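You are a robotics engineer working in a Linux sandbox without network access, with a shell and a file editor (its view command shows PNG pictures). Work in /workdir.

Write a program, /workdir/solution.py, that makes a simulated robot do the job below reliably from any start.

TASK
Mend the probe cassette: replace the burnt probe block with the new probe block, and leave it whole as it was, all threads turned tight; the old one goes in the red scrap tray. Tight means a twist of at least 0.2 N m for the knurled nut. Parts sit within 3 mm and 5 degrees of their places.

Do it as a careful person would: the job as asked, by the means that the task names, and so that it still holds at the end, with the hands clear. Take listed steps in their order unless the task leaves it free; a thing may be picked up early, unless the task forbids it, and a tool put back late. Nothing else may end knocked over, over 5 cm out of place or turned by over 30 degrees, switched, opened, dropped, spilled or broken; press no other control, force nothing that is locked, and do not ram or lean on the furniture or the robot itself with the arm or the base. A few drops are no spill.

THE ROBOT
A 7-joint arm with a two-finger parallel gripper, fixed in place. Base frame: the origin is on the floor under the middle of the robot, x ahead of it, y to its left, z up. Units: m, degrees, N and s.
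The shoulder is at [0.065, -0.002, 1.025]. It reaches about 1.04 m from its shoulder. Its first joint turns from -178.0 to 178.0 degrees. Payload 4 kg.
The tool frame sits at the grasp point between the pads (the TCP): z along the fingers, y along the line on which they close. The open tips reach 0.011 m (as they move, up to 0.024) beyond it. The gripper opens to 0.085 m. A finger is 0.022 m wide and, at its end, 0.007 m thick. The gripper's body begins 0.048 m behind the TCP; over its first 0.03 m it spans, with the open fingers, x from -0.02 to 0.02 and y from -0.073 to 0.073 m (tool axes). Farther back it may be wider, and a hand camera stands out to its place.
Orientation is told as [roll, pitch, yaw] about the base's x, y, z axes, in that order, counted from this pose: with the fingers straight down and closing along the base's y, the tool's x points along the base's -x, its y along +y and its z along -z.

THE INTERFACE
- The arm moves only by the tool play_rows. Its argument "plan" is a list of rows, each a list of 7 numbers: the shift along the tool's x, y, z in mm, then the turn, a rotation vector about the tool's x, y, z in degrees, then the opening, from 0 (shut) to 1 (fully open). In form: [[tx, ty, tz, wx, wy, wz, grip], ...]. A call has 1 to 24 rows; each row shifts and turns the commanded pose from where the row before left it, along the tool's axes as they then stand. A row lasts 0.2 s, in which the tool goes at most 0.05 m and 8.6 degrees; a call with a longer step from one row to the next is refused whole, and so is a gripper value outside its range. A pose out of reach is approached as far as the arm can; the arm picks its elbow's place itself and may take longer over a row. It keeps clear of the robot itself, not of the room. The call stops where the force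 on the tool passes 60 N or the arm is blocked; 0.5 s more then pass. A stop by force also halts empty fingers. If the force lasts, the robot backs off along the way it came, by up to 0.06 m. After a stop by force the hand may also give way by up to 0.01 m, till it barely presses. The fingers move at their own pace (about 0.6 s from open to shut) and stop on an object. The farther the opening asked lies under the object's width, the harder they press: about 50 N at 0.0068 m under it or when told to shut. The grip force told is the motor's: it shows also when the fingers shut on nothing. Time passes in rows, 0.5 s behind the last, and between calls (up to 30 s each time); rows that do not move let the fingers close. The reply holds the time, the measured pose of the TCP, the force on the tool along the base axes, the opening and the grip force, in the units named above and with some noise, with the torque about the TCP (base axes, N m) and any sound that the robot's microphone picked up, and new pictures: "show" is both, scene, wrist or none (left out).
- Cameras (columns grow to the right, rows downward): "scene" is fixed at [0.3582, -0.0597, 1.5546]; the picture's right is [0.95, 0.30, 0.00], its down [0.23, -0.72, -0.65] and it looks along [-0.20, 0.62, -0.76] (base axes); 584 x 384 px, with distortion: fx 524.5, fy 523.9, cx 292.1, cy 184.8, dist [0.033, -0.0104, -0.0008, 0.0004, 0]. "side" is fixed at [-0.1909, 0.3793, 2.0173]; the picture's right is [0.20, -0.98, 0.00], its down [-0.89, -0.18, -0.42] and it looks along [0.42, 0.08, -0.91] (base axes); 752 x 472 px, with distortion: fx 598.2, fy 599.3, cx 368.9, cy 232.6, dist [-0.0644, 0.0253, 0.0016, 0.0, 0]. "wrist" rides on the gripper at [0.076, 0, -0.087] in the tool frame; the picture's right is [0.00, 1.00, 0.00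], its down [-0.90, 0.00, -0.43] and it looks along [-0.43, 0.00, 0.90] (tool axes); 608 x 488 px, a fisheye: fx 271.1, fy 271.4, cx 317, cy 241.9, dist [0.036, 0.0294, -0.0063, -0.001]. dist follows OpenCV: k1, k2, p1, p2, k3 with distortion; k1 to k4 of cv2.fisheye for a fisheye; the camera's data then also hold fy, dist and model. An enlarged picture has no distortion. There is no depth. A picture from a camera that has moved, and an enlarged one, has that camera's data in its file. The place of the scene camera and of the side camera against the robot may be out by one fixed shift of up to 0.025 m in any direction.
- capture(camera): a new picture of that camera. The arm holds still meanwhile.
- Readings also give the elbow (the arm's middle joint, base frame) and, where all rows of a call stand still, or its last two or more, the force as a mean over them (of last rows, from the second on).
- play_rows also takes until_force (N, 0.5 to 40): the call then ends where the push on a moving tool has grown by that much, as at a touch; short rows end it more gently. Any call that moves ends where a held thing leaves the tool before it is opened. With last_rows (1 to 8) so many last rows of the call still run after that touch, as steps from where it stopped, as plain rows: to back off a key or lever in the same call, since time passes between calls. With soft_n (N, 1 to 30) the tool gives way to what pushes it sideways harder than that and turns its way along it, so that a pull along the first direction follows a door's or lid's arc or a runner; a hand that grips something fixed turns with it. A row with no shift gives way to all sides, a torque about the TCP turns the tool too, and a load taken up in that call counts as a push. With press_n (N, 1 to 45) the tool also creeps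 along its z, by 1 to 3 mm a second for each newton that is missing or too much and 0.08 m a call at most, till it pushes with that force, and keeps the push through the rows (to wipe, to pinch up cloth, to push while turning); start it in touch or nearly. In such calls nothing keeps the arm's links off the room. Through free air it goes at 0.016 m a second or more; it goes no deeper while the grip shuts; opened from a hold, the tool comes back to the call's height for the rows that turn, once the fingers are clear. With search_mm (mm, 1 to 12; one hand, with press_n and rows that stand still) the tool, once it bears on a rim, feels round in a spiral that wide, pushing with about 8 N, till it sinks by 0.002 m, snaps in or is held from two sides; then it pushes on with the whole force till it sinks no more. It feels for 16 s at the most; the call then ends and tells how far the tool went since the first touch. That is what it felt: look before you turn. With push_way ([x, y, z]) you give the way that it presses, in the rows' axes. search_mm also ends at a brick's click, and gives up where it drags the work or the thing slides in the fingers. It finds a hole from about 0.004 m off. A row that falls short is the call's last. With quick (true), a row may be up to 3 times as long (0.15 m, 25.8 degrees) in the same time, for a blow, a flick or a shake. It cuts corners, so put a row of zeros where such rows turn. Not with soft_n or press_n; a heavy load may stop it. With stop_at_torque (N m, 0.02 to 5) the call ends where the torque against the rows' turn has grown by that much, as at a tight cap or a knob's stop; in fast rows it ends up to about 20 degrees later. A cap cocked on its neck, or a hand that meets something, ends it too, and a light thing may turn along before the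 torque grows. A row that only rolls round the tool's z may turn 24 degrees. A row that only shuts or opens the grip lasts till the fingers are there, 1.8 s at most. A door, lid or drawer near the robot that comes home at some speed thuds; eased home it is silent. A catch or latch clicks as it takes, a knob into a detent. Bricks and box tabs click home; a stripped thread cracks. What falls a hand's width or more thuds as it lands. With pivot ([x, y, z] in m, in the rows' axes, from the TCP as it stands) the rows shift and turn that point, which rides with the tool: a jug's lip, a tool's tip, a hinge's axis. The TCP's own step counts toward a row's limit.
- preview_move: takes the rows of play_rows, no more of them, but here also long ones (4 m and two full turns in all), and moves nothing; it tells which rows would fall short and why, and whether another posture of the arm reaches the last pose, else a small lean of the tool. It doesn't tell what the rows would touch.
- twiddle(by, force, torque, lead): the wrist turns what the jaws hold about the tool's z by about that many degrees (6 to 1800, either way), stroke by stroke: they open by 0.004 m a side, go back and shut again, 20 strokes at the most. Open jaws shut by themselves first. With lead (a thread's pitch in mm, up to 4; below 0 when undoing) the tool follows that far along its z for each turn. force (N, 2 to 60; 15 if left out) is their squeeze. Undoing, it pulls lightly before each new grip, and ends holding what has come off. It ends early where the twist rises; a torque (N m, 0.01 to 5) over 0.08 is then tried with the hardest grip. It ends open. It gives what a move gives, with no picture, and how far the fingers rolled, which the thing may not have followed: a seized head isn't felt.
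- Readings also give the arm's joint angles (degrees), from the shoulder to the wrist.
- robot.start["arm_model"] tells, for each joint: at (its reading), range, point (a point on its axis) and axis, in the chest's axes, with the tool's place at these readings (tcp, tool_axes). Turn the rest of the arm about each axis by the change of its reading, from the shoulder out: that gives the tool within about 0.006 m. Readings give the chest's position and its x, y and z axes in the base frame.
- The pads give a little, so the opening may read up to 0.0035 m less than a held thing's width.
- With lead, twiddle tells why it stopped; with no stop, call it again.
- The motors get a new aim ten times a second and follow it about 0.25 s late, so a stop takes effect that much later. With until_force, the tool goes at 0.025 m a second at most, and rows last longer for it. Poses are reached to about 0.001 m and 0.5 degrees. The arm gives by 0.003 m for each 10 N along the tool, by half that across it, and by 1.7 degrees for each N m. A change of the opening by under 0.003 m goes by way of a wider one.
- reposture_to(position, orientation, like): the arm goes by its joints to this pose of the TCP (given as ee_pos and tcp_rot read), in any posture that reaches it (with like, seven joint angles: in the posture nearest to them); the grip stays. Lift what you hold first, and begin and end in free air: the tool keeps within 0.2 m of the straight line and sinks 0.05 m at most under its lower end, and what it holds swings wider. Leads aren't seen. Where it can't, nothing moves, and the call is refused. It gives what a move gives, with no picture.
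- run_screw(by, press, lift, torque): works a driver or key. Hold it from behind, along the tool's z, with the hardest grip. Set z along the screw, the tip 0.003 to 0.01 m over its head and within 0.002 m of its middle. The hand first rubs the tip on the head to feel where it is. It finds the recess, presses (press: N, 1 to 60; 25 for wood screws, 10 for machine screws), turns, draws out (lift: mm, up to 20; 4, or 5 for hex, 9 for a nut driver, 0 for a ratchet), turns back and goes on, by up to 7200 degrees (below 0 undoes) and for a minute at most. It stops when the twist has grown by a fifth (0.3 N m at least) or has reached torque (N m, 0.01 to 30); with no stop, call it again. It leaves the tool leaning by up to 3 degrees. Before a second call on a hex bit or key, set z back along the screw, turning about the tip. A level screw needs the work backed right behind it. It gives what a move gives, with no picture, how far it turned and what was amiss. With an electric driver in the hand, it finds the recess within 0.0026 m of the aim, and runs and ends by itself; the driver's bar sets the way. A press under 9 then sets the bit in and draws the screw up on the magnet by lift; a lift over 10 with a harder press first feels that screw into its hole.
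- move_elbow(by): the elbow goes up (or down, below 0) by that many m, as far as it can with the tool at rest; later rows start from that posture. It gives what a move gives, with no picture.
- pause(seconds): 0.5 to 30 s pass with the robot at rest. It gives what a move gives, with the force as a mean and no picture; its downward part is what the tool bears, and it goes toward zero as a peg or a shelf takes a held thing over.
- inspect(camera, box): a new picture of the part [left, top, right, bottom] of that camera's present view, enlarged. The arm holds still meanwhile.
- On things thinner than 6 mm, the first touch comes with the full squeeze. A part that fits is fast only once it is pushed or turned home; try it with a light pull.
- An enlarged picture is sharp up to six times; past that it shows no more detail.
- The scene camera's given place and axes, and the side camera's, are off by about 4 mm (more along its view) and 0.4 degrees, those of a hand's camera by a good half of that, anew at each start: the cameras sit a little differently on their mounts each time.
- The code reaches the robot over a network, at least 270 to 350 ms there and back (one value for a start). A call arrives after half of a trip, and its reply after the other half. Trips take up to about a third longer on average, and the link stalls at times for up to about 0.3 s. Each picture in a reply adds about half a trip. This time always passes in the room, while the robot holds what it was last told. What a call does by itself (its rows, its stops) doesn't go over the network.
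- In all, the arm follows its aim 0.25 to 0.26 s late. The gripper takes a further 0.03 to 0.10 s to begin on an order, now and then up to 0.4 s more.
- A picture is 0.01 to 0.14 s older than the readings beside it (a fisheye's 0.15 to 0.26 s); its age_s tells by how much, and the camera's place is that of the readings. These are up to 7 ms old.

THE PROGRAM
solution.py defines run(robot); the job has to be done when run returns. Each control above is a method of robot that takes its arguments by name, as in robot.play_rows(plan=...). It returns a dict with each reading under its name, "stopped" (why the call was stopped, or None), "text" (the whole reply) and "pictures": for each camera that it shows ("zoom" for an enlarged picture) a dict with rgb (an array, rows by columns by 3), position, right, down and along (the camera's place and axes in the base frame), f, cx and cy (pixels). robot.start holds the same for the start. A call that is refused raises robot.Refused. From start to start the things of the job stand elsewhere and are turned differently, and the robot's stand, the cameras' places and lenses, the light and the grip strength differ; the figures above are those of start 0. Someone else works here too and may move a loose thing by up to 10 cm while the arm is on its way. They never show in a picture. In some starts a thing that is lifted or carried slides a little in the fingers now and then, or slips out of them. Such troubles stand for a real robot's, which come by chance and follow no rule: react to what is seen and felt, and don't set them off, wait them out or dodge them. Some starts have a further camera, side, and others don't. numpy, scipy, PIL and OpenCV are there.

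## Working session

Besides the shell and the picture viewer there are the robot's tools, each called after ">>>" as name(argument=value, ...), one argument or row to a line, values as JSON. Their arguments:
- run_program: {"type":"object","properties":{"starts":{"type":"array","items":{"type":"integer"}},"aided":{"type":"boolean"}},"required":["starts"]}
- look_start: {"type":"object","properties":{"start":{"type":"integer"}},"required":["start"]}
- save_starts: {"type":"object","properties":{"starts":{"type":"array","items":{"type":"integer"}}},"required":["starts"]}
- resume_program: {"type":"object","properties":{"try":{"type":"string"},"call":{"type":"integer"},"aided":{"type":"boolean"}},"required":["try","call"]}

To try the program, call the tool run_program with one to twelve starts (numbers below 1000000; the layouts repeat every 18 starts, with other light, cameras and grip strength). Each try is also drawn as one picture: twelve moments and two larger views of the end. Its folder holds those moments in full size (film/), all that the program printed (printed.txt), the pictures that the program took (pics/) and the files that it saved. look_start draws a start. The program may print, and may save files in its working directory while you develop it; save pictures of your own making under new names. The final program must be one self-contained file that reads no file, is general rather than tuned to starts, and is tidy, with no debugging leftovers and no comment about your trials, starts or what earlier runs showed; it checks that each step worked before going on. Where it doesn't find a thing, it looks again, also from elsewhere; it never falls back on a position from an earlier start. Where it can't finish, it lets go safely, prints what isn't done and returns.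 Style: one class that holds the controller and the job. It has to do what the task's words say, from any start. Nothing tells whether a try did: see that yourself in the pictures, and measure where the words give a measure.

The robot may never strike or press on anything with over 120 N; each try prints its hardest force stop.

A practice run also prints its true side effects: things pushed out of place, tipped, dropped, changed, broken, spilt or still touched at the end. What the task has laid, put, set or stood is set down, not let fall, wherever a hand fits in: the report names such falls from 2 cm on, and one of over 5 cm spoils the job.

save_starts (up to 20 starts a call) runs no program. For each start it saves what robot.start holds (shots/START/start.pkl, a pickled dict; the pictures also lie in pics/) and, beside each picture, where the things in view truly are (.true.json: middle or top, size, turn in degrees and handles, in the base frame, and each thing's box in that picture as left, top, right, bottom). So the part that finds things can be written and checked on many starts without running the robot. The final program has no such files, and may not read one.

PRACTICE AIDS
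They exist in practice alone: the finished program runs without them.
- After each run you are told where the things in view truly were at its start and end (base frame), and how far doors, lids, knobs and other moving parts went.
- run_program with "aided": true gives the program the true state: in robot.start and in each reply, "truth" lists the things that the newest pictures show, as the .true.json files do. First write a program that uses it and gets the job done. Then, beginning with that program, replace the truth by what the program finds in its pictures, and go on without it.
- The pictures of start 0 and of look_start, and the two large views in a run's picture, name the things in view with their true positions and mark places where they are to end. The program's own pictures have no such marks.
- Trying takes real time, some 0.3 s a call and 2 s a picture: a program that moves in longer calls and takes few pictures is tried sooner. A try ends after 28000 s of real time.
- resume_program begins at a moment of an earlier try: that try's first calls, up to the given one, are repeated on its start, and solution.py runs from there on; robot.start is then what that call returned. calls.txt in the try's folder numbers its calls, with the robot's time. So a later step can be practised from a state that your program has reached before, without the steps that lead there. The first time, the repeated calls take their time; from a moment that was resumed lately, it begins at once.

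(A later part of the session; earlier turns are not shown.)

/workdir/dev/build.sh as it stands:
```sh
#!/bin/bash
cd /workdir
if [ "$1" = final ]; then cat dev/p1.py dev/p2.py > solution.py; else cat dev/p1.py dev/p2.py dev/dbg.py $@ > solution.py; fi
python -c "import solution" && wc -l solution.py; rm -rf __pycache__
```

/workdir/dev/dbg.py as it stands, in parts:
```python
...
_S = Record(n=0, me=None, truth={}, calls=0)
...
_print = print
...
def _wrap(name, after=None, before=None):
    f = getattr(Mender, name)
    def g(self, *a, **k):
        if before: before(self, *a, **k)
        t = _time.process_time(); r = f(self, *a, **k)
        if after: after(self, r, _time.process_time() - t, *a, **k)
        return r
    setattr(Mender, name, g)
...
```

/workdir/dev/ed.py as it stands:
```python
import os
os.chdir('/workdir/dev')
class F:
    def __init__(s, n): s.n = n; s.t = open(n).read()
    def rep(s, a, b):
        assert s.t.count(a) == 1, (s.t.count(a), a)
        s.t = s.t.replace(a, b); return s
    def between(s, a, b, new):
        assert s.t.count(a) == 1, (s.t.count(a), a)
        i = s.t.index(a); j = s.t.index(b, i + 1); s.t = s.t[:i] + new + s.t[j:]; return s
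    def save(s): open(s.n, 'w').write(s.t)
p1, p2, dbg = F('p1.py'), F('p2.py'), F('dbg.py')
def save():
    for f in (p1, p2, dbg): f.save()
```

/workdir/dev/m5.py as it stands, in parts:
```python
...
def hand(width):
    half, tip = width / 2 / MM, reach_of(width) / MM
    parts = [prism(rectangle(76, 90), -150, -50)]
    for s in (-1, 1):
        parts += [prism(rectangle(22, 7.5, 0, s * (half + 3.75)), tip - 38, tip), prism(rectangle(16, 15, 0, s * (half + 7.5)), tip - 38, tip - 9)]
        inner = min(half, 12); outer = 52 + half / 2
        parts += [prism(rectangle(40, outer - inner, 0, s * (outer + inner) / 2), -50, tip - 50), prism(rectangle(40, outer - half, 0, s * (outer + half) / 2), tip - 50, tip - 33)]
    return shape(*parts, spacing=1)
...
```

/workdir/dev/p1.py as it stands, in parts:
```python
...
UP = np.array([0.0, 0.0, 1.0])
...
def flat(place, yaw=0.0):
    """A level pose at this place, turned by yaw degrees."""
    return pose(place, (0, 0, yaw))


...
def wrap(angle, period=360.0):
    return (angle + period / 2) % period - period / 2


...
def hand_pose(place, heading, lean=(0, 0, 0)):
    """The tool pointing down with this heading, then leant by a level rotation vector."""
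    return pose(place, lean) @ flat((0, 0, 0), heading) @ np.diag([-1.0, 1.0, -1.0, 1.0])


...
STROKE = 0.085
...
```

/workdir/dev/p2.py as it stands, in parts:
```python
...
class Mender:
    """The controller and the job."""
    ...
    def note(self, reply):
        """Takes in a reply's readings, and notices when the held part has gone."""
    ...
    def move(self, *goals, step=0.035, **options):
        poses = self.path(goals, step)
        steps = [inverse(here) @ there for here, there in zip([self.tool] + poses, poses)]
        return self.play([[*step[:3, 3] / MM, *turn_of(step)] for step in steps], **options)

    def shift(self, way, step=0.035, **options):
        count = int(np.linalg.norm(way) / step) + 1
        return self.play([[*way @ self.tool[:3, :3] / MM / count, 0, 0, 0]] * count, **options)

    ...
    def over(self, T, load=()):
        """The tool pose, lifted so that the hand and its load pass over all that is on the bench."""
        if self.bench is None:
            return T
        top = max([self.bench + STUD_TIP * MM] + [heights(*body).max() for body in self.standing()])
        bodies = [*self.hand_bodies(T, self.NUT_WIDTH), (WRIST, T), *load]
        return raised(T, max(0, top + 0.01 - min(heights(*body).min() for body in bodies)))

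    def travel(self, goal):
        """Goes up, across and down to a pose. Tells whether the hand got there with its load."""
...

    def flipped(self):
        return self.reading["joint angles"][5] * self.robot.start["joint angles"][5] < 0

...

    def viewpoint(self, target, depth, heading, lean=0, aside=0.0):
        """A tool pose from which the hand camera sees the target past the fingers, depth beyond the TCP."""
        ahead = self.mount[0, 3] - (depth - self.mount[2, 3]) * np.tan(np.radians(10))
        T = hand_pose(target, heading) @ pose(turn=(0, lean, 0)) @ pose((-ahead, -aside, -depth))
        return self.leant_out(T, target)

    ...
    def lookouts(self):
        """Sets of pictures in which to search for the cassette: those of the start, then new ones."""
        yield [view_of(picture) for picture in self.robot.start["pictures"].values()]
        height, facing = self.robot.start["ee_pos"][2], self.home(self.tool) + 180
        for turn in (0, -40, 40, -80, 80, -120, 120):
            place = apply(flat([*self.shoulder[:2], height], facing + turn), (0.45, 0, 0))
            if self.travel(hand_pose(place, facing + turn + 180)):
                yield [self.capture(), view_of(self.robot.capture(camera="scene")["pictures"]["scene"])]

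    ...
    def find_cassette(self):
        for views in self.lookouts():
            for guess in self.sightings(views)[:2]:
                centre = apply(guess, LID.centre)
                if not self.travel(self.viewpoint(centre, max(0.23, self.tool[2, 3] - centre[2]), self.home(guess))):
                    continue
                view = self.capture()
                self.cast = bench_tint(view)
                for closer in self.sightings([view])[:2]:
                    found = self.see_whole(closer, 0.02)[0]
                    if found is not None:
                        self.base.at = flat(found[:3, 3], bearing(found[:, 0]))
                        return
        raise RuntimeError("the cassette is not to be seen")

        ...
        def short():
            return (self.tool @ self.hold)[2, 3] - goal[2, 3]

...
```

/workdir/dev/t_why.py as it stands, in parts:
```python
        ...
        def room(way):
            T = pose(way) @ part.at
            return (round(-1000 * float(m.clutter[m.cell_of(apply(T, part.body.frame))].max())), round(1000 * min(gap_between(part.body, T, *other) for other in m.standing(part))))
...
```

```bash
cd /workdir; sed -n 760,1060p dev/p2.py; cat dev/dbg.py; cat dev/sum.sh
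```

```text
                        or any(gap_between(body, tool, *other) < 1.2 * MM for body in (hand, WRIST) for other in others)
                        or self.crowding(part, there, 0) > jam):
                    break
                if length > 10 and self.clutter[self.cell_of(apply(there, part.body.corners))].max() < self.CELL:
                    rest = self.crowding(part, there, 0.02) / 50 + 2 * self.strain(hand_pose(tip + push, home))
                    yield cost + rest - length / 12, T, push

    def choose_nudge(self, part):
        """The best push after which the part can be gripped, or else the one that frees it most."""
        nudges, grips = sorted(self.nudges(part), key=lambda nudge: nudge[0]), self.grips_for(part)
        if not nudges:
            raise RuntimeError(f"the {part.name} can be neither gripped nor pushed as it lies")
        return next((nudge for nudge in nudges[:60]
                     if any(self.opening_for(part, pose(nudge[2]) @ part.at, grip) for grip in grips)), nudges[0])[1:]

    def choose_goal(self, part, where):
        """The kind of place to which the held part can go, its pose there, and the opening that frees it."""
        grip = Record(tool=inverse(self.hold), width=self.opening, floor=-2 * MM)
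        for kind, lean, goals in self.aims(part, where):
            aim = self.best_aim(part, grip, lean, goals)
            if aim:
                return kind, *aim
        return None

    def on_stud(self, part):
        """The height in mm at which a nut sits on its stud; 0 if it does not."""
        if part.body is not NUT or part.at is None or tilt_of(part.at) > 8:
            return 0
        offset = apply(inverse(self.base.at @ part.seat), part.at[:3, 3]) / MM
        height = THREAD_START + offset[2]
        return max(height, NUT_SEAT) if np.hypot(*offset[:2]) < 3 and GUIDE_SEAT - 3 < height < THREAD_START + 3 else 0

    def in_tray(self, part, T):
        if self.tray.at is None or part is self.tray:
            return False
        return np.abs(apply(inverse(self.tray.at) @ T, part.body.corners)[:, :2]).max() < (TRAY_INSIDE / 2 + 3) * MM

    def lies(self, part, where):
        """Whether the part was last seen where it should be."""
        if part.at is None:
            return False
        if where == SCRAP:
            foot = heights(part.body, part.at).min() - self.bench
            return self.in_tray(part, part.at) and foot < (TRAY_FLOOR + 4) * MM
        if tilt_of(part.at) > 5:
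            return False
        if where == ASIDE:
            return part.at[2, 3] < self.bench + 2 * MM and gap_between(part.body, part.at, BASE, self.base.at) > 0.01
        if part.body is NUT:
            return self.on_stud(part) > 0
        return any(close(T, self.base.at @ part.seat, 2.5 * MM, 4) for T in twins(part, part.at))

    # ------------------------------------------------------------ handling

    def bring(self, part, where):
        """Takes the part there, however often it has to be found or gripped anew."""
        for _ in range(20):
            if part.at is None:
                self.seek(part)
                self.measure_around(part)
            if where == SCRAP and self.tray.at is None:
                self.seek(self.tray)
            if self.lies(part, where):
                return
            plan = self.choose_grip(part, where)
            if not plan:
                self.nudge(part)
            elif self.pick(part, *plan):
                self.put(part, where)
        raise RuntimeError(f"the {part.name} does not get {where}")

    def above(self, part, at, T, margin):
        """The tool pose drawn back, square to the line of the fingers, till they clear the part's top."""
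        up = UP - T[:3, 1] * T[2, 1]
        lift = heights(part.body, at).max() + margin - heights(fingers(self.NUT_WIDTH), T).min()
        return pose(up / up[2] * lift) @ T

    def enclose(self, part, T, opening):
        """Lowers the open fingers round the part. Tells whether nothing was in the way."""
        self.order = opening
        ready = self.above(part, part.at, T, 4 * MM)
        self.move(ready, rest=1)
        self.align(ready, 0.6 * MM)
        if not self.shift(T[:3, 3] - self.tool[:3, 3], 3 * MM, until_force=4) and self.tool[2, 3] > T[2, 3] + 2 * MM:
            self.move(ready)
            return False
        self.align(T, 0.5 * MM)
        return True

    def nudge(self, part):
        """Pushes a part that fell where it cannot be gripped into the open, with the shut fingers."""
        T, push = self.choose_nudge(part)
        self.go(self.over(self.above(part, part.at, T, 0.025)))
        if self.enclose(part, T, 0.0):
            self.shift(push, 3 * MM, until_force=5)
            part.last = pose((self.tool - T)[:3, 3]) @ part.at
            self.shift(-push / np.linalg.norm(push) * 2 * MM)
        part.at = None

    def pick(self, part, grip, opening):
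        """Looks at the part from just above, grips it and lifts it. Tells whether it is in the hand.
        A grip that the picture does not bear out is given up, though not twice in a row."""
        believed = part.at
        self.go(self.over(self.above(part, believed, believed @ grip.tool, 0.025)))
        self.chart(self.capture())
        if not self.measure(part):
            return False
        at = part.at = min(twins(part, part.at), key=lambda T: apart(T, believed)[1])
        if not close(at, believed, 6 * MM, 16 if self.on_stud(part) else 6):
            return False
        if self.on_stud(part):
            return self.unscrew(part)
        if not self.enclose(part, at @ grip.tool, opening):
            return False
        self.set_fingers(max(0, grip.width - 0.01))
        if -3.5 * MM < self.opening - grip.width < 2.5 * MM:
            self.take(part, inverse(self.tool) @ at, grip.tool[:3, 1])
            self.doubt = self.see_load(standing=True) < (0.6 if part.small else 0.75) and not self.doubt
            height = self.tool[2, 3]
            if not self.doubt and (self.shift(UP * (part.rise + 4 * MM), 3 * MM, until_force=12) or not self.held):
                return self.held is part
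            self.lower(self.tool[2, 3] - height, 2 * MM, 12)
        self.let_go(part, at, opening)
        return False

    def take(self, part, hold, across):
        """Notes that the fingers hold the part, square to its direction across."""
        self.held, self.across, part.at = part, across, None
        self.hold = self.squared(hold)

    def squared(self, hold):
        turn = np.degrees(np.cross(hold[:3, :3] @ self.across, (0, 1, 0)))
        return turned(hold, apply(hold, self.held.body.centre), turn) if np.linalg.norm(turn) < 5 else hold

    def let_go(self, part, at, opening):
        """Opens the fingers, draws them back, and looks how the part lies."""
        self.held, part.at, part.last = None, at, at
        self.set_fingers(opening)
        clear = self.above(part, at, self.tool, 4 * MM)
        self.move(clear)
        self.order = STROKE
        self.move(self.over(self.above(part, at, clear, 0.025)))
        self.measure(part)

    def see_load(self, standing=False):
        """Measures how the held part sits between the fingers, and returns the fit's support (0 without
        one). One picture is vague in depth, so the plainest account that suits it is taken: the part
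        keeps its height while it still stands, and later can only have slid down."""
        part = self.held
        view = part and self.look(apply(self.tool @ self.hold, part.body.centre), part.body.radius + 0.012)
        if not self.held:
            return 0.0
        body, believed, others = part.body, self.tool @ self.hold, self.in_sight(part)
        axes = flat((0, 0, 0), bearing(self.tool[:, 1]) + 90)
        way, spread = (axes[:3, 0], FLAT) if standing else (-UP, SUNK)
        plain = max((fit_edges(view, body, pose(way * slide * MM) @ believed, others, spread, axes, NARROW)
                     for slide in (0, 1.5, -1.5, 3, -3, 4.5, 6, 7.5, 9, 10.5, 12)), key=lambda fit: fit.support)
        pads = np.array([0, 0, tip_reach(self.opening) - 6 * MM])
        guesses = [self.tool @ pose((0, 0, slide * MM)) @ turned(self.hold, pads, (0, pitch, 0))
                   for slide in (0, -5, 5, 10) for pitch in (0, -3, 3, -7, 7, -12, 12, -18, 18, -27, 27, -38, 38)]
        fit = self.recognise(view, part, guesses, 0.012, HELD, self.tool, tries=8)
        if plain.support > (fit.support - 0.1 if fit else 0.62):
            fit = plain
        if fit:
            self.hold = self.squared(inverse(self.tool) @ fit.at)
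        return fit.support if fit else 0.0

    def put(self, part, where):
        """Carries the held part to its goal, or to a place on the bench, and sets it down."""
        gripped, sights = self.hold, [self.see_load()]
        for attempt in range(9):
            aim = self.held and sights.count(0) < 2 and self.choose_goal(part, where if attempt < 5 else ASIDE)
            if not aim:
                break
            kind, goal, opening = aim
            mouth = raised(goal, {SEAT: part.rise, SCRAP: (TRAY_RIM + 6) * MM, ASIDE: 0.01}[kind])
            before, T = self.hold, mouth @ inverse(self.hold)
            arrived = (self.carry(raised(T, 4 * MM), (6 + 2 * attempt if sights[-1] else 25) * MM)
                       and self.tray_stays(kind) and self.lower(self.tool[2, 3] - T[2, 3], 5 * MM))
            sights.append(self.see_load())
            if not (arrived and self.held and close(before, self.hold, 3 * MM, 4) and (sights[-1] or kind != SEAT)):
                continue
            self.align(mouth @ inverse(self.hold), (0.35 if kind == SEAT else 2) * MM)
            if self.set_down(goal, kind):
                return self.let_go(part, self.tool @ self.hold, opening)
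            if self.held:
                self.shift(UP * max(0, mouth[2, 3] - (self.tool @ self.hold)[2, 3]), 3 * MM, until_force=15)
                if kind == ASIDE:
                    self.ground[self.cell_of(apply(goal, part.body.frame))] = -1
        if self.held:
            self.hold = gripped
            self.put_by_feel(part)

    def put_by_feel(self, part):
        """Sets a part that has shifted too far in the fingers down on bare bench, to be gripped anew."""
        aim = self.choose_goal(part, ASIDE)
        if aim and self.carry(raised(aim[1], 0.025) @ inverse(self.hold), 0.025):
            self.lower((self.tool @ self.hold)[2, 3] - aim[1][2, 3] + 0.01, 2 * MM)
            self.let_go(part, self.tool @ self.hold, aim[2])
        if self.held:
            raise RuntimeError(f"the {part.name} cannot be set down")

    def tray_stays(self, kind):
        """Before something goes into the tray: tells whether the tray still is where it was."""
        if kind != SCRAP:
            return True
        believed = self.tray.at
        if not self.measure(self.tray):
            self.chart(self.capture())
            return False
        return apart(believed, self.tray.at)[0] < 5 * MM

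    def set_down(self, goal, kind):
        """Lowers the held part till it bears. Tells whether it then stands at the goal's height."""
        def short():
            return (self.tool @ self.hold)[2, 3] - goal[2, 3]

        self.lower(short() + 5 * MM, (1.2 if kind == SEAT else 2) * MM)
        if self.held and kind == SEAT and short() > 2 * MM:
            self.play([], rest=4, press_n=5, search_mm=2, push_way=(-self.tool[2, :3]).tolist())
        return bool(self.held) and short() < (2 if kind == SEAT else 4) * MM

    # ------------------------------------------------------------ threads

    def roll(self, angle, opening, lead=0.0, **options):
        """Sets the fingers, then turns them about the tool's axis: clockwise from above for angles
        over zero, following a thread of this lead."""
        count = int(np.ceil(abs(angle) / 24))
        step = np.array([0, 0, lead / 360, 0, 0, 1]) * angle / max(count, 1)
        steps = [np.zeros(6)] * (opening != self.order) + [step] * count
        self.order = opening
        return self.play(steps, rest=1, **options)

    def over_stud(self, nut, height, way):
        """Lowers the fingers round a nut at this height on its stud, at two flats and wound back for a
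        turn this way. Returns that tool pose; None if something was in the way."""
        nut.at = flat([*(self.base.at @ nut.seat)[:2, 3], self.bench + height * MM], bearing(nut.at[:, 0]))
        grip = min(nut.grips, key=lambda grip: grip.cost)
        start = min((T @ grip.tool for T in twins(nut, nut.at)),
                    key=lambda T: abs(self.twist(T) - way * self.SWING / 2))
        self.go(self.over(self.above(nut, nut.at, start, 0.016)))
        return start if self.enclose(nut, start, self.NUT_OPEN) else None

    def stroke(self, start, way, **options):
        """One stroke on a nut: back to the start with open fingers, grip, turn."""
        self.roll(self.twist(self.tool) - self.twist(start), self.NUT_OPEN)
        self.align(start, 1.2 * MM)
        return self.roll(way * self.SWING, self.NUT_WIDTH - 8 * MM, PITCH, **options)

    def unscrew(self, nut):
        """Undoes a nut till a light pull lifts it off. Tells whether it is in the hand."""
        height, lead = self.on_stud(nut), PITCH * self.SWING / 360
        due = max(1, round((THREAD_START - height) / lead))
        start = self.over_stud(nut, height, -1)
        if start is None:
            return False
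        hold = inverse(start) @ nut.at
        for count in range(due + 6):
            self.stroke(raised(start, min(count, due) * lead * MM), -1)
            if count + 1 >= due and self.opening > self.order + 3 * MM:
                level = self.tool[2, 3]
                self.take(nut, hold, hold[1, :3])
                if self.shift(UP * (nut.rise + 2 * MM), 2 * MM, until_force=6) or not self.held:
                    return self.held is nut
                self.held = None
                self.shift(UP * (level - self.tool[2, 3]))
        self.let_go(nut, self.tool @ hold, self.NUT_OPEN)
        return False

    def screw_down(self, nut):
        """Runs a nut down its stud and tightens it. Tells whether the twist was reached."""
        loose = self.on_stud(nut) > (NUT_SEAT + THREAD_START) / 2
        start = self.over_stud(nut, NUT_SEAT + 1, 1)
        if start is None:
            return False
        if loose:
            self.stroke(start, 1, press_n=3)
        for _ in range(12):
            if not self.stroke(start, 1, stop_at_torque=0.12):
                break
        twist = self.tighten()
        print(f"nut turned to {twist:.2f} N m")
        self.let_go(nut, flat(nut.at[:3, 3], heading_and_lean(self.tool)[0]), self.NUT_OPEN)
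        return twist > self.LEAST_TIGHT

    def tighten(self):
        """Turns the nut on in small steps, with the hardest grip. Returns the twist reached."""
        self.roll(-30 * ((self.SWING / 2 - self.twist(self.tool)) // 30), self.NUT_OPEN)
        twists, most = [0.0, 0.0], 0.0
        while most < self.TIGHT and self.twist(self.tool) > -self.SWING / 2 and len(twists) < 45:
            self.roll(8 if most < 0.15 else 3, 0.0, PITCH)
            twists.append(self.reading["ft_torque"][2])
            most = max(most, float(np.median(twists[-3:])))
        return most


def run(robot):
    Mender(robot).work()


# ======== development only ========
import time as _time, pickle as _pickle, traceback as _tb
np.set_printoptions(suppress=True, linewidth=200, precision=2)
CAMERA_MOUNT = pose((0.0757, 0, -0.0873), (-19.98, -19.98, 88.41))
_S = Record(n=0, me=None, truth={}, calls=0)
def _p(T, ref=None):
    if T is None: return 'None'
    return f"[{T[0,3]*1000:.1f} {T[1,3]*1000:.1f} {T[2,3]*1000:.1f}] yaw {bearing(T[:,0]):.1f} tilt {tilt_of(T):.1f}"
def _h(H):
    T = inverse(H); return f"tcp-in-part {T[:3,3]*1000} z {T[:3,2]*57.3} y {T[:3,1]*57.3}"
_print = print
def _log(*a):
    with open('log.txt', 'a') as f: _print(f"{_S.me.reading['clock'] if _S.me else 0:7.1f} #{_S.calls}", *a, file=f)
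def print(*a):
    _log('PRINT', *a)
    if not str(a[0]).startswith(('done', 'nut turned')): _print(*a)
def _overlay(v, items, others, text):
    im = np.ascontiguousarray(v.rgb[..., ::-1].clip(0, 255).astype(np.uint8))
    for body, T in items:
        if T is not None:
            for p in visible_edges(v, body, T, others)[1]: cv2.circle(im, tuple(np.round(p * 16).astype(int)), 14, (255, 0, 255), -1, cv2.LINE_AA, 4)
    cv2.putText(im, text, (4, 18), 0, 0.6, (0, 255, 0), 2)
    _S.n += 1; cv2.imwrite(f'ov_{_S.n:03d}.jpg', im); return _S.n
def _wrap(name, after=None, before=None):
    f = getattr(Mender, name)
    def g(self, *a, **k):
        if before: before(self, *a, **k)
        t = _time.process_time(); r = f(self, *a, **k)
        if after: after(self, r, _time.process_time() - t, *a, **k)
        return r
    setattr(Mender, name, g)
def _play(self, r, t, steps, rest=0, **k):
    d = self.reading
    if d['stopped'] or k or max(map(abs, d['force'])) > 6:
        _log('   play', len(steps), k, 'tcp', np.array(d['ee_pos']) * 1000, 'F', d['force'], 'Tz', d['ft_torque'][2], 'w', d['gripper_width'], d['grip_force'], 'STOP ' + d['stopped'][:150] if d['stopped'] else '', ('sound ' + str(d.get('sound'))) if d.get('sound') else '')
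def _note(self, r, t, reply):
    _S.me = self
    extra = [l for l in reply['text'].split('\n') if any(w in l.lower() for w in ('sound', 'heard', 'thud', 'crack', 'click'))]
    if extra: _log('   SOUND', extra)
    short = [l for l in reply['text'].split('\n') if 'out of reach' in l]
    if short: _log('   SHORT', short[0][:200], reply['joint angles'])
def _truth(name, T):
    ts = [t for t in _S.truth if 'centre' in t and t['name'].split()[-2:] == name.split()[-2:] and (name.startswith('old') or t['name'] == name or 'tray' in name)]
    ts.sort(key=lambda t: np.linalg.norm(np.array(t['centre']) - T[:3, 3]))
    return ' '.join(f"{np.array(t['centre'])*1000} {t['yaw']} {t.get('tilt')}" for t in ts[:1])
def _rec(self, r, t, view, part, guesses, reach, *a, **k):
    others = self.in_sight(part); T = r and r.at
    if T is None:
        c = slide_to_edges(view, part.body, guesses, others, reach)
        T = fit_edges(view, part.body, c[0], others, FREE).at if c else guesses[0]
    s = fit_edges(view, part.body, T, others, (.01,) * 6, widths=(1,)).support; c = colour_share(view, colours(view, self.cast)[part.colour], part.body, T, others)
    n = _overlay(view, [(part.body, T)], others, f"{_S.n+1} {part.name} {'ok' if r is not None else 'NO'} {s:.2f} {c:.2f}")
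    _log(f"  see ov{n} {part.name} {'ok' if r is not None else 'NO'} s {s:.2f} c {c:.2f} n {len(guesses)} {t:.1f}s", _p(T), 'centre', apply(T, part.body.centre) * 1000, 'TRUE ' + _truth(part.name, T) if _S.truth else '')
    if SAVE_VIEWS or r is None:
        _pickle.dump(dict(view=Record(**{**vars(view), 'rgb': view.rgb.astype(np.float16)}), name=part.name, guess=guesses[len(guesses) // 2], found=r, opening=self.opening, cast=self.cast, bench=self.bench, things=[(q.name, q.at) for q in self.things], hold=self.hold, held=self.held and self.held.name), open(f'v_{n:03d}.pkl', 'wb'))
def _whole(self, r, t, guess, reach):
    T = guess if r[0] is None else r[0]; s = fit_edges(r[1], WHOLE, T, self.in_sight(), (.01,) * 6, widths=(1,)).support
    _log('  whole ov', _overlay(r[1], [(WHOLE, T)], self.in_sight(), 'whole'), f'{s:.2f}', _p(r[0]))
def _chart(self, r, t, view):
    im = np.uint8(self.ground.astype(int) * 100 + 120); im[self.footprints()] = 60
    cv2.imwrite('chart.png', np.hstack([cv2.resize(im, (488, 488), interpolation=0)[..., None].repeat(3, 2), np.uint8(view.rgb[..., ::-1].clip(0, 255))]))
SAVE_VIEWS = False
_wrap('play', _play); _wrap('note', _note); _wrap('recognise', _rec); _wrap('see_whole', _whole); _wrap('chart', _chart)
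_wrap('keep', lambda s, r, t, v, p, f: _log('     kept', _p(p.at), 'centre', apply(p.at, p.body.centre) * 1000))
_wrap('calibrate', lambda s, r, t: _log('CAL cassette', _p(s.base.at), 'mount', (s.mount - CAMERA_MOUNT)[:3, 3] * 1000, turn_of(inverse(CAMERA_MOUNT) @ s.mount)))
_wrap('examine_cassette', lambda s, r, t: _log('EXAM cassette', _p(s.base.at), s.burnt.seat[0, 3]))
_wrap('choose_grip', lambda s, r, t, p, w: _log('NO GRIP', p.name) if not r else _log(f'GRIP {p.name} -> {w}: w {r[0].width*1000:.0f} open {r[1]*1000:.0f} cost {r[0].cost:.2f} lean {180 - tilt_of(p.at @ r[0].tool):.0f} twist {s.twist(p.at @ r[0].tool):.0f} strain {s.strain(p.at @ r[0].tool):.1f} {t:.1f}s'))
_wrap('put_by_feel', before=lambda s, p: _log('BY FEEL', p.name))
_wrap('choose_goal', lambda s, r, t, p, w: _log('NO GOAL') if not r else _log(f'GOAL {p.name} {r[0]}', _p(r[1]), 'rel', apply(inverse(s.base.at), r[1][:3, 3])[:2] * 1000, f'lean {180 - tilt_of(r[1] @ inverse(s.hold)):.0f} twist {s.twist(r[1] @ inverse(s.hold)):.0f} strain {s.strain(r[1] @ inverse(s.hold)):.1f} {t:.1f}s'))
_wrap('see_load', lambda s, r, t, **k: s.held and _log('  load', r, _h(s.hold), 'centre', apply(s.tool @ s.hold, s.held.body.centre) * 1000))
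_wrap('set_down', lambda s, r, t, goal, kind: _log('  set_down', r, kind, 'off', apply(inverse(goal), (s.tool @ s.hold)[:3, 3]) * 1000))
_wrap('choose_nudge', lambda s, r, t, p: _log(f'NUDGE {p.name}', 'rel', apply(inverse(s.base.at), apply(p.at, p.body.centre)) * 1000, f'tilt {tilt_of(p.at):.0f}', 'push', r[1] @ s.base.at[:3, :3] * 1000, f'lean {lean_of(r[0]):.0f} {t:.1f}s'))
_wrap('unwind', lambda s, r, t: _log('UNWIND', s.reading['joint angles']), lambda s: _log('UNWIND from', s.reading['joint angles']))
_wrap('seek', before=lambda s, p: _log('SEEK', p.name))
_wrap('carry', lambda s, r, t, g, sp: _log('  carry', r, f'{t:.1f}s'))
_wrap('pick', lambda s, r, t, p, *w: _log('  pick', r, 'width', s.opening, s.reading['grip_force']))
_wrap('stroke', lambda s, r, t, start, way, **k: k or _log('  stroke', (s.tool - start)[:3, 3] * 1000, 'F', s.reading['force'], 'w', s.opening, s.reading['grip_force'], 'J', s.reading['joint angles']))
_wrap('roll', lambda s, r, t, angle, opening, *a, **k: opening == 0 and _log('  tight', angle, s.reading['ft_torque'][2], s.opening, s.reading['grip_force']))
0 and _wrap('align', lambda s, r, t, goal, within=0.35 * MM: (apart(s.tool, goal)[0] > within or apart(s.tool, goal)[1] > 0.6) and _log('   align left', (goal - s.tool)[:3, 3] * 1000, round(apart(s.tool, goal)[1], 2)))
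class _Robot:
    def __init__(s, r): s._r = r; s.start = r.start; s.Refused = r.Refused
    def __getattr__(s, n):
        f = getattr(s._r, n)
        def g(**k):
            _S.calls += 1; r = f(**k)
            if r.get('pictures') and 'truth' in r: _S.truth = r['truth']
            return r
        return g
_run = run
def run(robot):
    t = _time.time()
    try: _run(_Robot(robot))
    except Exception: print(_tb.format_exc())
    _log('END real', round(_time.time() - t))
#!/bin/bash
for d in /workdir/runs/$1_*; do echo "== $(basename $d) $(grep -c 'PRINT done' $d/log.txt) $(tail -1 $d/log.txt)"; grep -E "INJECT|DRAG|slipped|Stopped|could not" $d/log.txt | cut -c1-${2:-130}; done
```

```bash
cd /workdir; ls runs | tail -30; d=$(ls -d runs/039_* | sed -n 2p); echo $d; cat $d/calls.txt | cut -c1-220 | head -40; grep -h "stroke" runs/03[89]_*/log.txt 2>/dev/null | sed 's/.*J //' | awk 'NR%12==0' | head -30; cat dev/x_unwind.py
```

```text
031_start15
032_start15
033_start15
034_start15
035_start1
035_start15
035_start3
036_start15
037_start15
038_start0
038_start12
038_start13
038_start15
038_start16
038_start17
038_start2
038_start5
039_start120
039_start121
039_start122
039_start123
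039_start124
039_start125
039_start126
039_start127
039_start128
039_start129
039_start130
039_start131
040_start121
runs/039_start121
1 5.4 s play_rows
2 6.8 s play_rows
3 7.2 s capture
4 7.8 s inspect
5 10.8 s play_rows
6 12.1 s play_rows
7 16.1 s reposture_to
8 19.3 s play_rows
9 20.3 s play_rows
[53.9, 63.6, -58.3, 69.9, 53.2, 72.9, 99.3]
[29.5, 67.2, -53.8, 53.3, 49.4, 78.1, 108.2]
[46.2, 68.5, -48.4, 44.9, 44.9, 79.8, 101.1]
[-19.6, 54.7, -65.2, 101.9, 56.1, 63.2, 68.7]
[34.4, 65.1, -58.0, 64.8, 53.0, 75.3, 92.8]
[34.7, 64.1, -56.1, 65.2, 51.1, 74.0, 94.4]
[54.2, 66.8, -48.9, 49.8, 45.2, 78.0, 88.8]
[59.2, 72.7, -58.4, 40.8, 54.8, 84.1, 86.7]
[41.4, 64.4, -52.6, 61.4, 48.2, 74.1, 91.7]
[62.0, 68.5, -42.7, 41.1, 39.8, 79.9, 91.1]
[33.4, 60.2, -63.3, 85.5, 55.7, 69.6, 74.5]

def run(robot):
    robot = _Robot(robot)
    robot.start = {**robot.start, 'pictures': robot.capture(camera='wrist')['pictures']}
    m = Mender(robot)
    robot.start = {**robot.start, 'ee_pos': [0.0037, 0.3764, 1.0668], 'joint angles': [98.3, 9.9, 0.0, 91.6, 0.0, 78.4, 81.7]}
    m.go(hand_pose((0.15, 0.6, 0.98), -100))
    _print(m.reading['joint angles'], m.reading['ee_pos'], _S.calls)
```

```bash
cd /workdir/dev; python - <<'E'
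from ed import *
p2.between('    def flipped(self):', '    def viewpoint(', '''    def contorted(self):
        """Whether the shoulder leans backward or the wrist has flipped, which leaves the joints little room."""
        joints = self.reading["joint angles"]
        return joints[1] < -15 or joints[5] < 0

    def unwind(self):
        """Brings the arm, high over the bench, into its plain posture: elbow up, in line with the hand."""
        first = self.robot.start["ee_pos"]
        self.shift(UP * max(0, first[2] - self.tool[2, 3]))
        for turn, share in itertools.product((0, -30, 30, -60, 60, -90, 90), (1, 0.7, 0.4, 0.1)):
            place = self.tool[:3, 3] + (first - self.tool[:3, 3]) * share
            home = self.home(flat(place))
            with contextlib.suppress(self.robot.Refused):
                self.note(self.robot.reposture_to(position=place.tolist(), orientation=[0, 0, wrap(home + turn)],
                                                  like=[wrap(home + 180), 20, 0, 85, 0, 80, turn]))
                if not self.contorted():
                    return

    def get_to(self, goal):
        """Travels, unwinding the arm if it is contorted or falls short. Tells whether the hand got there."""
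        if not self.contorted() and self.travel(goal):
            return True
        self.unwind()
        return self.travel(goal)

    def go(self, goal):
        """Gets to a pose with the fingers wide open."""
        if self.order != STROKE:
            self.move(self.over(self.tool))
            self.order = STROKE
        if not self.get_to(goal):
            raise RuntimeError("the arm does not get to its goal")

''')
p2.rep('            if self.travel(hand_pose(place, facing + turn + 180)):','            if self.get_to(hand_pose(place, facing + turn + 180)):')
p2.rep('                if not self.travel(self.viewpoint(centre, max(0.23','                if not self.get_to(self.viewpoint(centre, max(0.23')
save()
E
cat > x_short.py <<'E'

def _stop(self, part): raise RuntimeError('TEST OVER')
Mender.seek = _stop
_wrap('travel', lambda s, r, t, g: _print('travel', r, np.round(s.tool[:3, 3], 3), s.reading['joint angles']))
_wrap('unwind', lambda s, r, t: _print('unwind', _S.calls, s.reading['joint angles']))
E
cd ..; grep -n "flipped" dev/p2.py dev/dbg.py; dev/build.sh dev/x_short.py; sed -n 1,140p dev/p1.py
```

```text
dev/p2.py:331:        """Whether the shoulder leans backward or the wrist has flipped, which leaves the joints little room."""
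1678 solution.py
"""Mends the probe cassette: the burnt probe block goes to the scrap tray, the new one takes its place.

All things are found by laying the edges of simple models on the hand camera's pictures. Poses are
4 x 4 matrices in the base frame; lengths are in metres, save in the models, which are in mm.
"""
import contextlib
import functools
import itertools
from types import SimpleNamespace as Record

import cv2
import numpy as np
from scipy.ndimage import maximum_filter1d
from scipy.optimize import least_squares
from scipy.spatial.transform import Rotation

MM = 0.001
UP = np.array([0.0, 0.0, 1.0])


# ---------------------------------------------------------------- poses

def pose(shift=(0, 0, 0), turn=(0, 0, 0)):
    """A pose from a shift and a rotation vector in degrees."""
    T = np.eye(4)
    T[:3, :3] = Rotation.from_rotvec(np.radians(turn)).as_matrix()
    T[:3, 3] = shift
    return T


def flat(place, yaw=0.0):
    """A level pose at this place, turned by yaw degrees."""
    return pose(place, (0, 0, yaw))


def raised(T, height):
    return pose(UP * height) @ T


def turned(T, centre, turn):
    """The pose after a turn about a point, both given in the base frame."""
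    return pose(centre, turn) @ pose(-centre) @ T


def inverse(T):
    out = np.eye(4)
    out[:3, :3] = T[:3, :3].T
    out[:3, 3] = -T[:3, :3].T @ T[:3, 3]
    return out


def apply(T, points):
    return np.asarray(points, float) @ T[:3, :3].T + T[:3, 3]


def turn_of(T):
    return np.degrees(Rotation.from_matrix(T[:3, :3]).as_rotvec())


def bearing(way):
    return float(np.degrees(np.arctan2(way[1], way[0])))


def tilt_of(T):
    return float(np.degrees(np.arccos(np.clip(T[2, 2], -1, 1))))


def lean_of(T):
    """The angle by which a tool pose is off straight down."""
    return 180 - tilt_of(T)


def wrap(angle, period=360.0):
    return (angle + period / 2) % period - period / 2


def apart(A, B):
    """The distance and the angle between two poses."""
    step = inverse(A) @ B
    return np.linalg.norm(step[:3, 3]), np.linalg.norm(turn_of(step))


def close(A, B, distance, angle):
    return bool(np.all(np.array(apart(A, B)) < (distance, angle)))


def hand_pose(place, heading, lean=(0, 0, 0)):
    """The tool pointing down with this heading, then leant by a level rotation vector."""
    return pose(place, lean) @ flat((0, 0, 0), heading) @ np.diag([-1.0, 1.0, -1.0, 1.0])


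def heading_and_lean(T):
    """What hand_pose would make this tool pose from."""
    x, z = T[:3, 0], T[:3, 2]
    lean = np.array([z[1], -z[0], 0]) / (np.hypot(z[0], z[1]) + 1e-12) * lean_of(T)
    return bearing(-x - z * x[2] / (1.000001 - z[2])), lean


# ---------------------------------------------------------------- models

def rectangle(length, width, x=0.0, y=0.0):
    return np.array([[1, -1], [1, 1], [-1, 1], [-1, -1]]) * [length / 2, width / 2] + [x, y]


def polygon(diameter, sides, x=0.0, y=0.0):
    angles = (np.arange(sides) + 0.5) * 2 * np.pi / sides
    return np.stack([np.cos(angles), np.sin(angles)], 1) * diameter / 2 + [x, y]


def cut_square(side, cut):
    a, b = side / 2, side / 2 - cut
    return np.array([[a, -b], [a, b], [b, a], [-b, a], [-a, b], [-a, -b], [-b, -a], [b, -a]])


def walls(outline):
    along = np.roll(outline, -1, 0) - outline
    normals = np.stack([along[:, 1], -along[:, 0], 0 * along[:, 0]], 1)
    normals /= np.linalg.norm(normals, axis=1, keepdims=True)
    return normals, np.sum(normals[:, :2] * outline, 1)


def prism(outline, low, high, holes=(), sharp=True):
    """An upright convex prism with through holes, in mm. Only sharp ones are matched to pictures."""
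    outline, holes, low, high = outline * MM, [hole * MM for hole in holes], low * MM, high * MM
    normals, offsets = walls(outline)
    lines = []
    for loop in [outline] + holes:
        for a, b in zip(loop, np.roll(loop, -1, 0)):
            lines += [([*a, z], [*b, z]) for z in (low, high)]
            if len(loop) == 4:
                lines.append(([*a, low], [*a, high]))
    return Record(planes=(np.vstack([normals, UP, -UP]), np.r_[offsets, high, -low]), sharp=sharp,
                  holes=[walls(hole) for hole in holes], lines=np.array(lines), top=high,
                  corners=np.array([[*p, z] for p in outline for z in (low, high)]))


def along_edges(prisms, spacing):
    """Evenly spread points on the prisms' edges, and the edges' directions there."""
    points, tangents = [], []
    for a, b in np.concatenate([p.lines for p in prisms]):
```

>>> run_program(
  starts=[121,337,314,335],
  aided=true,
)

```text
start 121: the program ran to its end; ended at 49 s after 26 calls; force stops 0; side effects: none; picture: runs/044_start121/film.png
truly, at the start (base frame, m): probe block middle [0.488, 0.246, 0.775], turned -90.0 degrees; probe block middle [0.488, 0.174, 0.775], turned -90.0 degrees; new probe block middle [0.41, 0.466, 0.761], turned 13.0 degrees; retainer plate middle [0.488, 0.21, 0.782], turned -90.0 degrees; guide plate middle [0.488, 0.21, 0.793], turned -90.0 degrees; knurled nut middle [0.488, 0.284, 0.799], turned -90.0 degrees; knurled nut middle [0.488, 0.136, 0.799], turned -90.0 degrees; burnt probe block middle [0.488, 0.21, 0.775], turned -90.0 degrees; red scrap tray top [0.578, 0.0, 0.744], turned -90.0 degrees; scrap tray middle [0.578, 0.0, 0.752], turned -90.0 degrees
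truly, at the end (base frame, m): probe block middle [0.488, 0.246, 0.775], turned -90.0 degrees; probe block middle [0.488, 0.174, 0.775], turned -90.0 degrees; new probe block middle [0.41, 0.466, 0.761], turned 13.0 degrees; retainer plate middle [0.488, 0.21, 0.782], turned -90.0 degrees; guide plate middle [0.488, 0.21, 0.793], turned -90.0 degrees; knurled nut middle [0.488, 0.284, 0.799], turned -90.0 degrees; knurled nut middle [0.488, 0.136, 0.799], turned -90.0 degrees; burnt probe block middle [0.488, 0.21, 0.775], turned -90.0 degrees; red scrap tray top [0.578, 0.0, 0.744], turned -90.0 degrees; scrap tray middle [0.578, 0.0, 0.752], turned -90.0 degrees; leaflet middle [0.822, 0.21, 0.873], turned -98.0 degrees
unwind 2 [-4.9, 12.8, -3.1, 89.6, 0.9, 77.5, -1.1]
travel True [0.48 0.2  1.06] [16.0, 22.9, -14.2, 75.5, 5.5, 82.3, -4.8]
travel True [0.48 0.29 0.88] [51.5, 41.0, 10.3, 81.6, 13.4, 64.4, -113.6]
travel True [0.46 0.2  0.93] [8.5, 28.7, -6.1, 95.7, -18.6, 61.4, -68.2]
travel True [0.45 0.2  0.91] [12.0, 28.0, -20.0, 99.7, 10.9, 54.1, -10.1]
travel True [0.47 0.17 0.97] [-7.9, 29.0, -45.5, 92.8, 22.2, 67.7, 73.7]
travel True [0.55 0.16 0.89] [-18.3, 50.0, -47.8, 79.8, 16.1, 65.7, 91.1]
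travel True [0.49 0.22 0.92] [20.5, 36.6, -30.5, 88.2, 38.5, 72.2, 52.9]
Stopped: TEST OVER. Not done: find the cassette, the new block and the tray; take the first nut off; take the second nut off; take the guide plate off; take the retainer plate off; tell the burnt block; put the burnt block in the tray; seat the new block; put the retainer plate back; put the guide plate back; tighten the first nut; tighten the second nut; check the whole.

start 337: the program ran to its end; ended at 52 s after 26 calls; force stops 0; side effects: none; picture: runs/044_start337/film.png
truly, at the start (base frame, m): probe block middle [0.488, 0.246, 0.775], turned -90.0 degrees; probe block middle [0.488, 0.174, 0.775], turned -90.0 degrees; new probe block middle [0.41, 0.466, 0.761], turned 13.0 degrees; retainer plate middle [0.488, 0.21, 0.782], turned -90.0 degrees; guide plate middle [0.488, 0.21, 0.793], turned -90.0 degrees; knurled nut middle [0.488, 0.284, 0.799], turned -90.0 degrees; knurled nut middle [0.488, 0.136, 0.799], turned -90.0 degrees; burnt probe block middle [0.488, 0.21, 0.775], turned -90.0 degrees; red scrap tray top [0.578, 0.0, 0.744], turned -90.0 degrees; scrap tray middle [0.578, 0.0, 0.752], turned -90.0 degrees; power relay middle [0.568, -0.335, 0.757], turned -100.0 degrees
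truly, at the end (base frame, m): probe block middle [0.488, 0.246, 0.775], turned -90.0 degrees; probe block middle [0.488, 0.174, 0.775], turned -90.0 degrees; new probe block middle [0.41, 0.466, 0.761], turned 13.0 degrees; retainer plate middle [0.488, 0.21, 0.782], turned -90.0 degrees; guide plate middle [0.488, 0.21, 0.793], turned -90.0 degrees; knurled nut middle [0.488, 0.284, 0.799], turned -90.0 degrees; knurled nut middle [0.488, 0.136, 0.799], turned -90.0 degrees; burnt probe block middle [0.488, 0.21, 0.775], turned -90.0 degrees; red scrap tray top [0.578, 0.0, 0.744], turned -90.0 degrees; scrap tray middle [0.578, 0.0, 0.752], turned -90.0 degrees; leaflet middle [0.822, 0.21, 0.873], turned -98.0 degrees
unwind 2 [-7.3, 13.0, -2.5, 87.5, 0.8, 79.7, -0.8]
travel True [0.49 0.22 1.07] [16.1, 25.1, -18.3, 71.4, 7.6, 84.6, -6.2]
travel True [0.48 0.29 0.88] [51.3, 40.5, 9.9, 82.9, 14.3, 63.5, -114.4]
travel True [0.46 0.19 0.92] [6.9, 29.5, -7.2, 96.2, -18.6, 60.5, -67.7]
travel True [0.45 0.19 0.9 ] [10.5, 28.0, -22.1, 100.9, 13.0, 53.5, -12.3]
travel True [0.47 0.16 0.96] [-9.6, 29.8, -47.9, 93.6, 23.5, 67.2, 72.2]
travel True [0.55 0.15 0.88] [-19.5, 51.0, -49.6, 80.9, 18.3, 65.0, 89.4]
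travel True [0.49 0.21 0.92] [19.0, 36.4, -32.5, 89.7, 39.8, 71.6, 51.3]
Stopped: TEST OVER. Not done: find the cassette, the new block and the tray; take the first nut off; take the second nut off; take the guide plate off; take the retainer plate off; tell the burnt block; put the burnt block in the tray; seat the new block; put the retainer plate back; put the guide plate back; tighten the first nut; tighten the second nut; check the whole.

start 314: the program ran to its end; ended at 43 s after 24 calls; force stops 0; side effects: none; picture: runs/044_start314/film.png
truly, at the start (base frame, m): probe block middle [0.488, 0.296, 0.775], turned -90.0 degrees; probe block middle [0.488, 0.224, 0.775], turned -90.0 degrees; new probe block middle [0.443, 0.413, 0.761], turned -52.0 degrees; retainer plate middle [0.488, 0.26, 0.782], turned -90.0 degrees; guide plate middle [0.488, 0.26, 0.793], turned -90.0 degrees; knurled nut middle [0.488, 0.334, 0.799], turned -90.0 degrees; knurled nut middle [0.488, 0.186, 0.799], turned -90.0 degrees; burnt probe block middle [0.488, 0.26, 0.775], turned -90.0 degrees; red scrap tray top [0.578, 0.05, 0.744], turned -90.0 degrees; scrap tray middle [0.578, 0.05, 0.752], turned -90.0 degrees
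truly, at the end (base frame, m): probe block middle [0.488, 0.296, 0.775], turned -90.0 degrees; probe block middle [0.488, 0.224, 0.775], turned -90.0 degrees; new probe block middle [0.443, 0.413, 0.761], turned -52.0 degrees; retainer plate middle [0.488, 0.26, 0.782], turned -90.0 degrees; guide plate middle [0.488, 0.26, 0.793], turned -90.0 degrees; knurled nut middle [0.488, 0.334, 0.799], turned -90.0 degrees; knurled nut middle [0.488, 0.186, 0.799], turned -90.0 degrees; burnt probe block middle [0.488, 0.26, 0.775], turned -90.0 degrees; red scrap tray top [0.578, 0.05, 0.744], turned -90.0 degrees; scrap tray middle [0.578, 0.05, 0.752], turned -90.0 degrees; leaflet middle [0.79, 0.266, 0.873], turned -97.0 degrees
travel True [0.49 0.28 1.09] [13.1, 32.8, -39.3, 60.0, 20.1, 93.5, -13.8]
travel True [0.47 0.34 0.88] [45.8, 43.7, -8.2, 76.3, 26.4, 69.7, -122.2]
travel True [0.47 0.24 0.92] [-0.1, 35.3, -29.1, 90.2, -4.1, 60.9, -81.2]
travel True [0.45 0.24 0.91] [3.2, 36.1, -44.0, 95.2, 27.9, 60.1, -24.4]
travel True [0.47 0.21 0.96] [-11.3, 42.9, -70.5, 88.9, 41.3, 77.4, 58.0]
travel True [0.55 0.21 0.88] [-17.4, 62.8, -70.4, 74.9, 38.4, 74.7, 75.7]
travel True [0.49 0.27 0.92] [14.6, 46.6, -54.2, 84.0, 53.7, 83.5, 43.9]
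Stopped: TEST OVER. Not done: find the cassette, the new block and the tray; take the first nut off; take the second nut off; take the guide plate off; take the retainer plate off; tell the burnt block; put the burnt block in the tray; seat the new block; put the retainer plate back; put the guide plate back; tighten the first nut; tighten the second nut; check the whole.

start 335: the program ran to its end; ended at 44 s after 25 calls; force stops 0; side effects: none; picture: runs/044_start335/film.png
truly, at the start (base frame, m): probe block middle [0.488, 0.096, 0.775], turned -90.0 degrees; probe block middle [0.488, 0.024, 0.775], turned -90.0 degrees; new probe block middle [0.628, 0.099, 0.761], turned -76.0 degrees; retainer plate middle [0.488, 0.06, 0.782], turned -90.0 degrees; guide plate middle [0.488, 0.06, 0.793], turned -90.0 degrees; knurled nut middle [0.488, 0.134, 0.799], turned -90.0 degrees; knurled nut middle [0.488, -0.014, 0.799], turned -90.0 degrees; burnt probe block middle [0.488, 0.06, 0.775], turned -90.0 degrees; red scrap tray top [0.578, -0.15, 0.744], turned -90.0 degrees; scrap tray middle [0.578, -0.15, 0.752], turned -90.0 degrees; power relay middle [0.568, -0.485, 0.757], turned -100.0 degrees
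truly, at the end (base frame, m): probe block middle [0.488, 0.096, 0.775], turned -90.0 degrees; probe block middle [0.488, 0.024, 0.775], turned -90.0 degrees; new probe block middle [0.628, 0.099, 0.761], turned -76.0 degrees; retainer plate middle [0.488, 0.06, 0.782], turned -90.0 degrees; guide plate middle [0.488, 0.06, 0.793], turned -90.0 degrees; knurled nut middle [0.488, 0.134, 0.799], turned -90.0 degrees; knurled nut middle [0.488, -0.014, 0.799], turned -90.0 degrees; burnt probe block middle [0.488, 0.06, 0.775], turned -90.0 degrees; red scrap tray top [0.578, -0.15, 0.744], turned -90.0 degrees; scrap tray middle [0.578, -0.15, 0.752], turned -90.0 degrees; leaflet middle [0.804, 0.061, 0.873], turned -96.0 degrees
travel True [0.5  0.06 1.07] [4.2, 19.0, -5.3, 79.7, 1.6, 81.5, -0.6]
travel True [0.51 0.14 0.88] [41.6, 36.4, 18.0, 92.4, 10.4, 58.9, -113.1]
travel True [0.46 0.05 0.92] [-4.9, 24.3, 3.2, 104.6, -24.2, 59.6, -58.7]
travel True [0.45 0.06 0.91] [0.5, 21.7, -10.5, 108.9, 5.2, 50.0, -4.5]
travel True [0.45 0.03 0.96] [-21.1, 20.0, -33.1, 102.0, 12.2, 61.6, 82.9]
travel True [ 0.53 -0.01  0.88] [-34.0, 41.3, -35.4, 90.6, 3.8, 59.1, 102.1]
travel True [0.49 0.07 0.92] [9.3, 28.9, -19.2, 98.7, 31.6, 64.0, 56.0]
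Stopped: TEST OVER. Not done: find the cassette, the new block and the tray; take the first nut off; take the second nut off; take the guide plate off; take the retainer plate off; tell the burnt block; put the burnt block in the tray; seat the new block; put the retainer plate back; put the guide plate back; tighten the first nut; tighten the second nut; check the whole.
```

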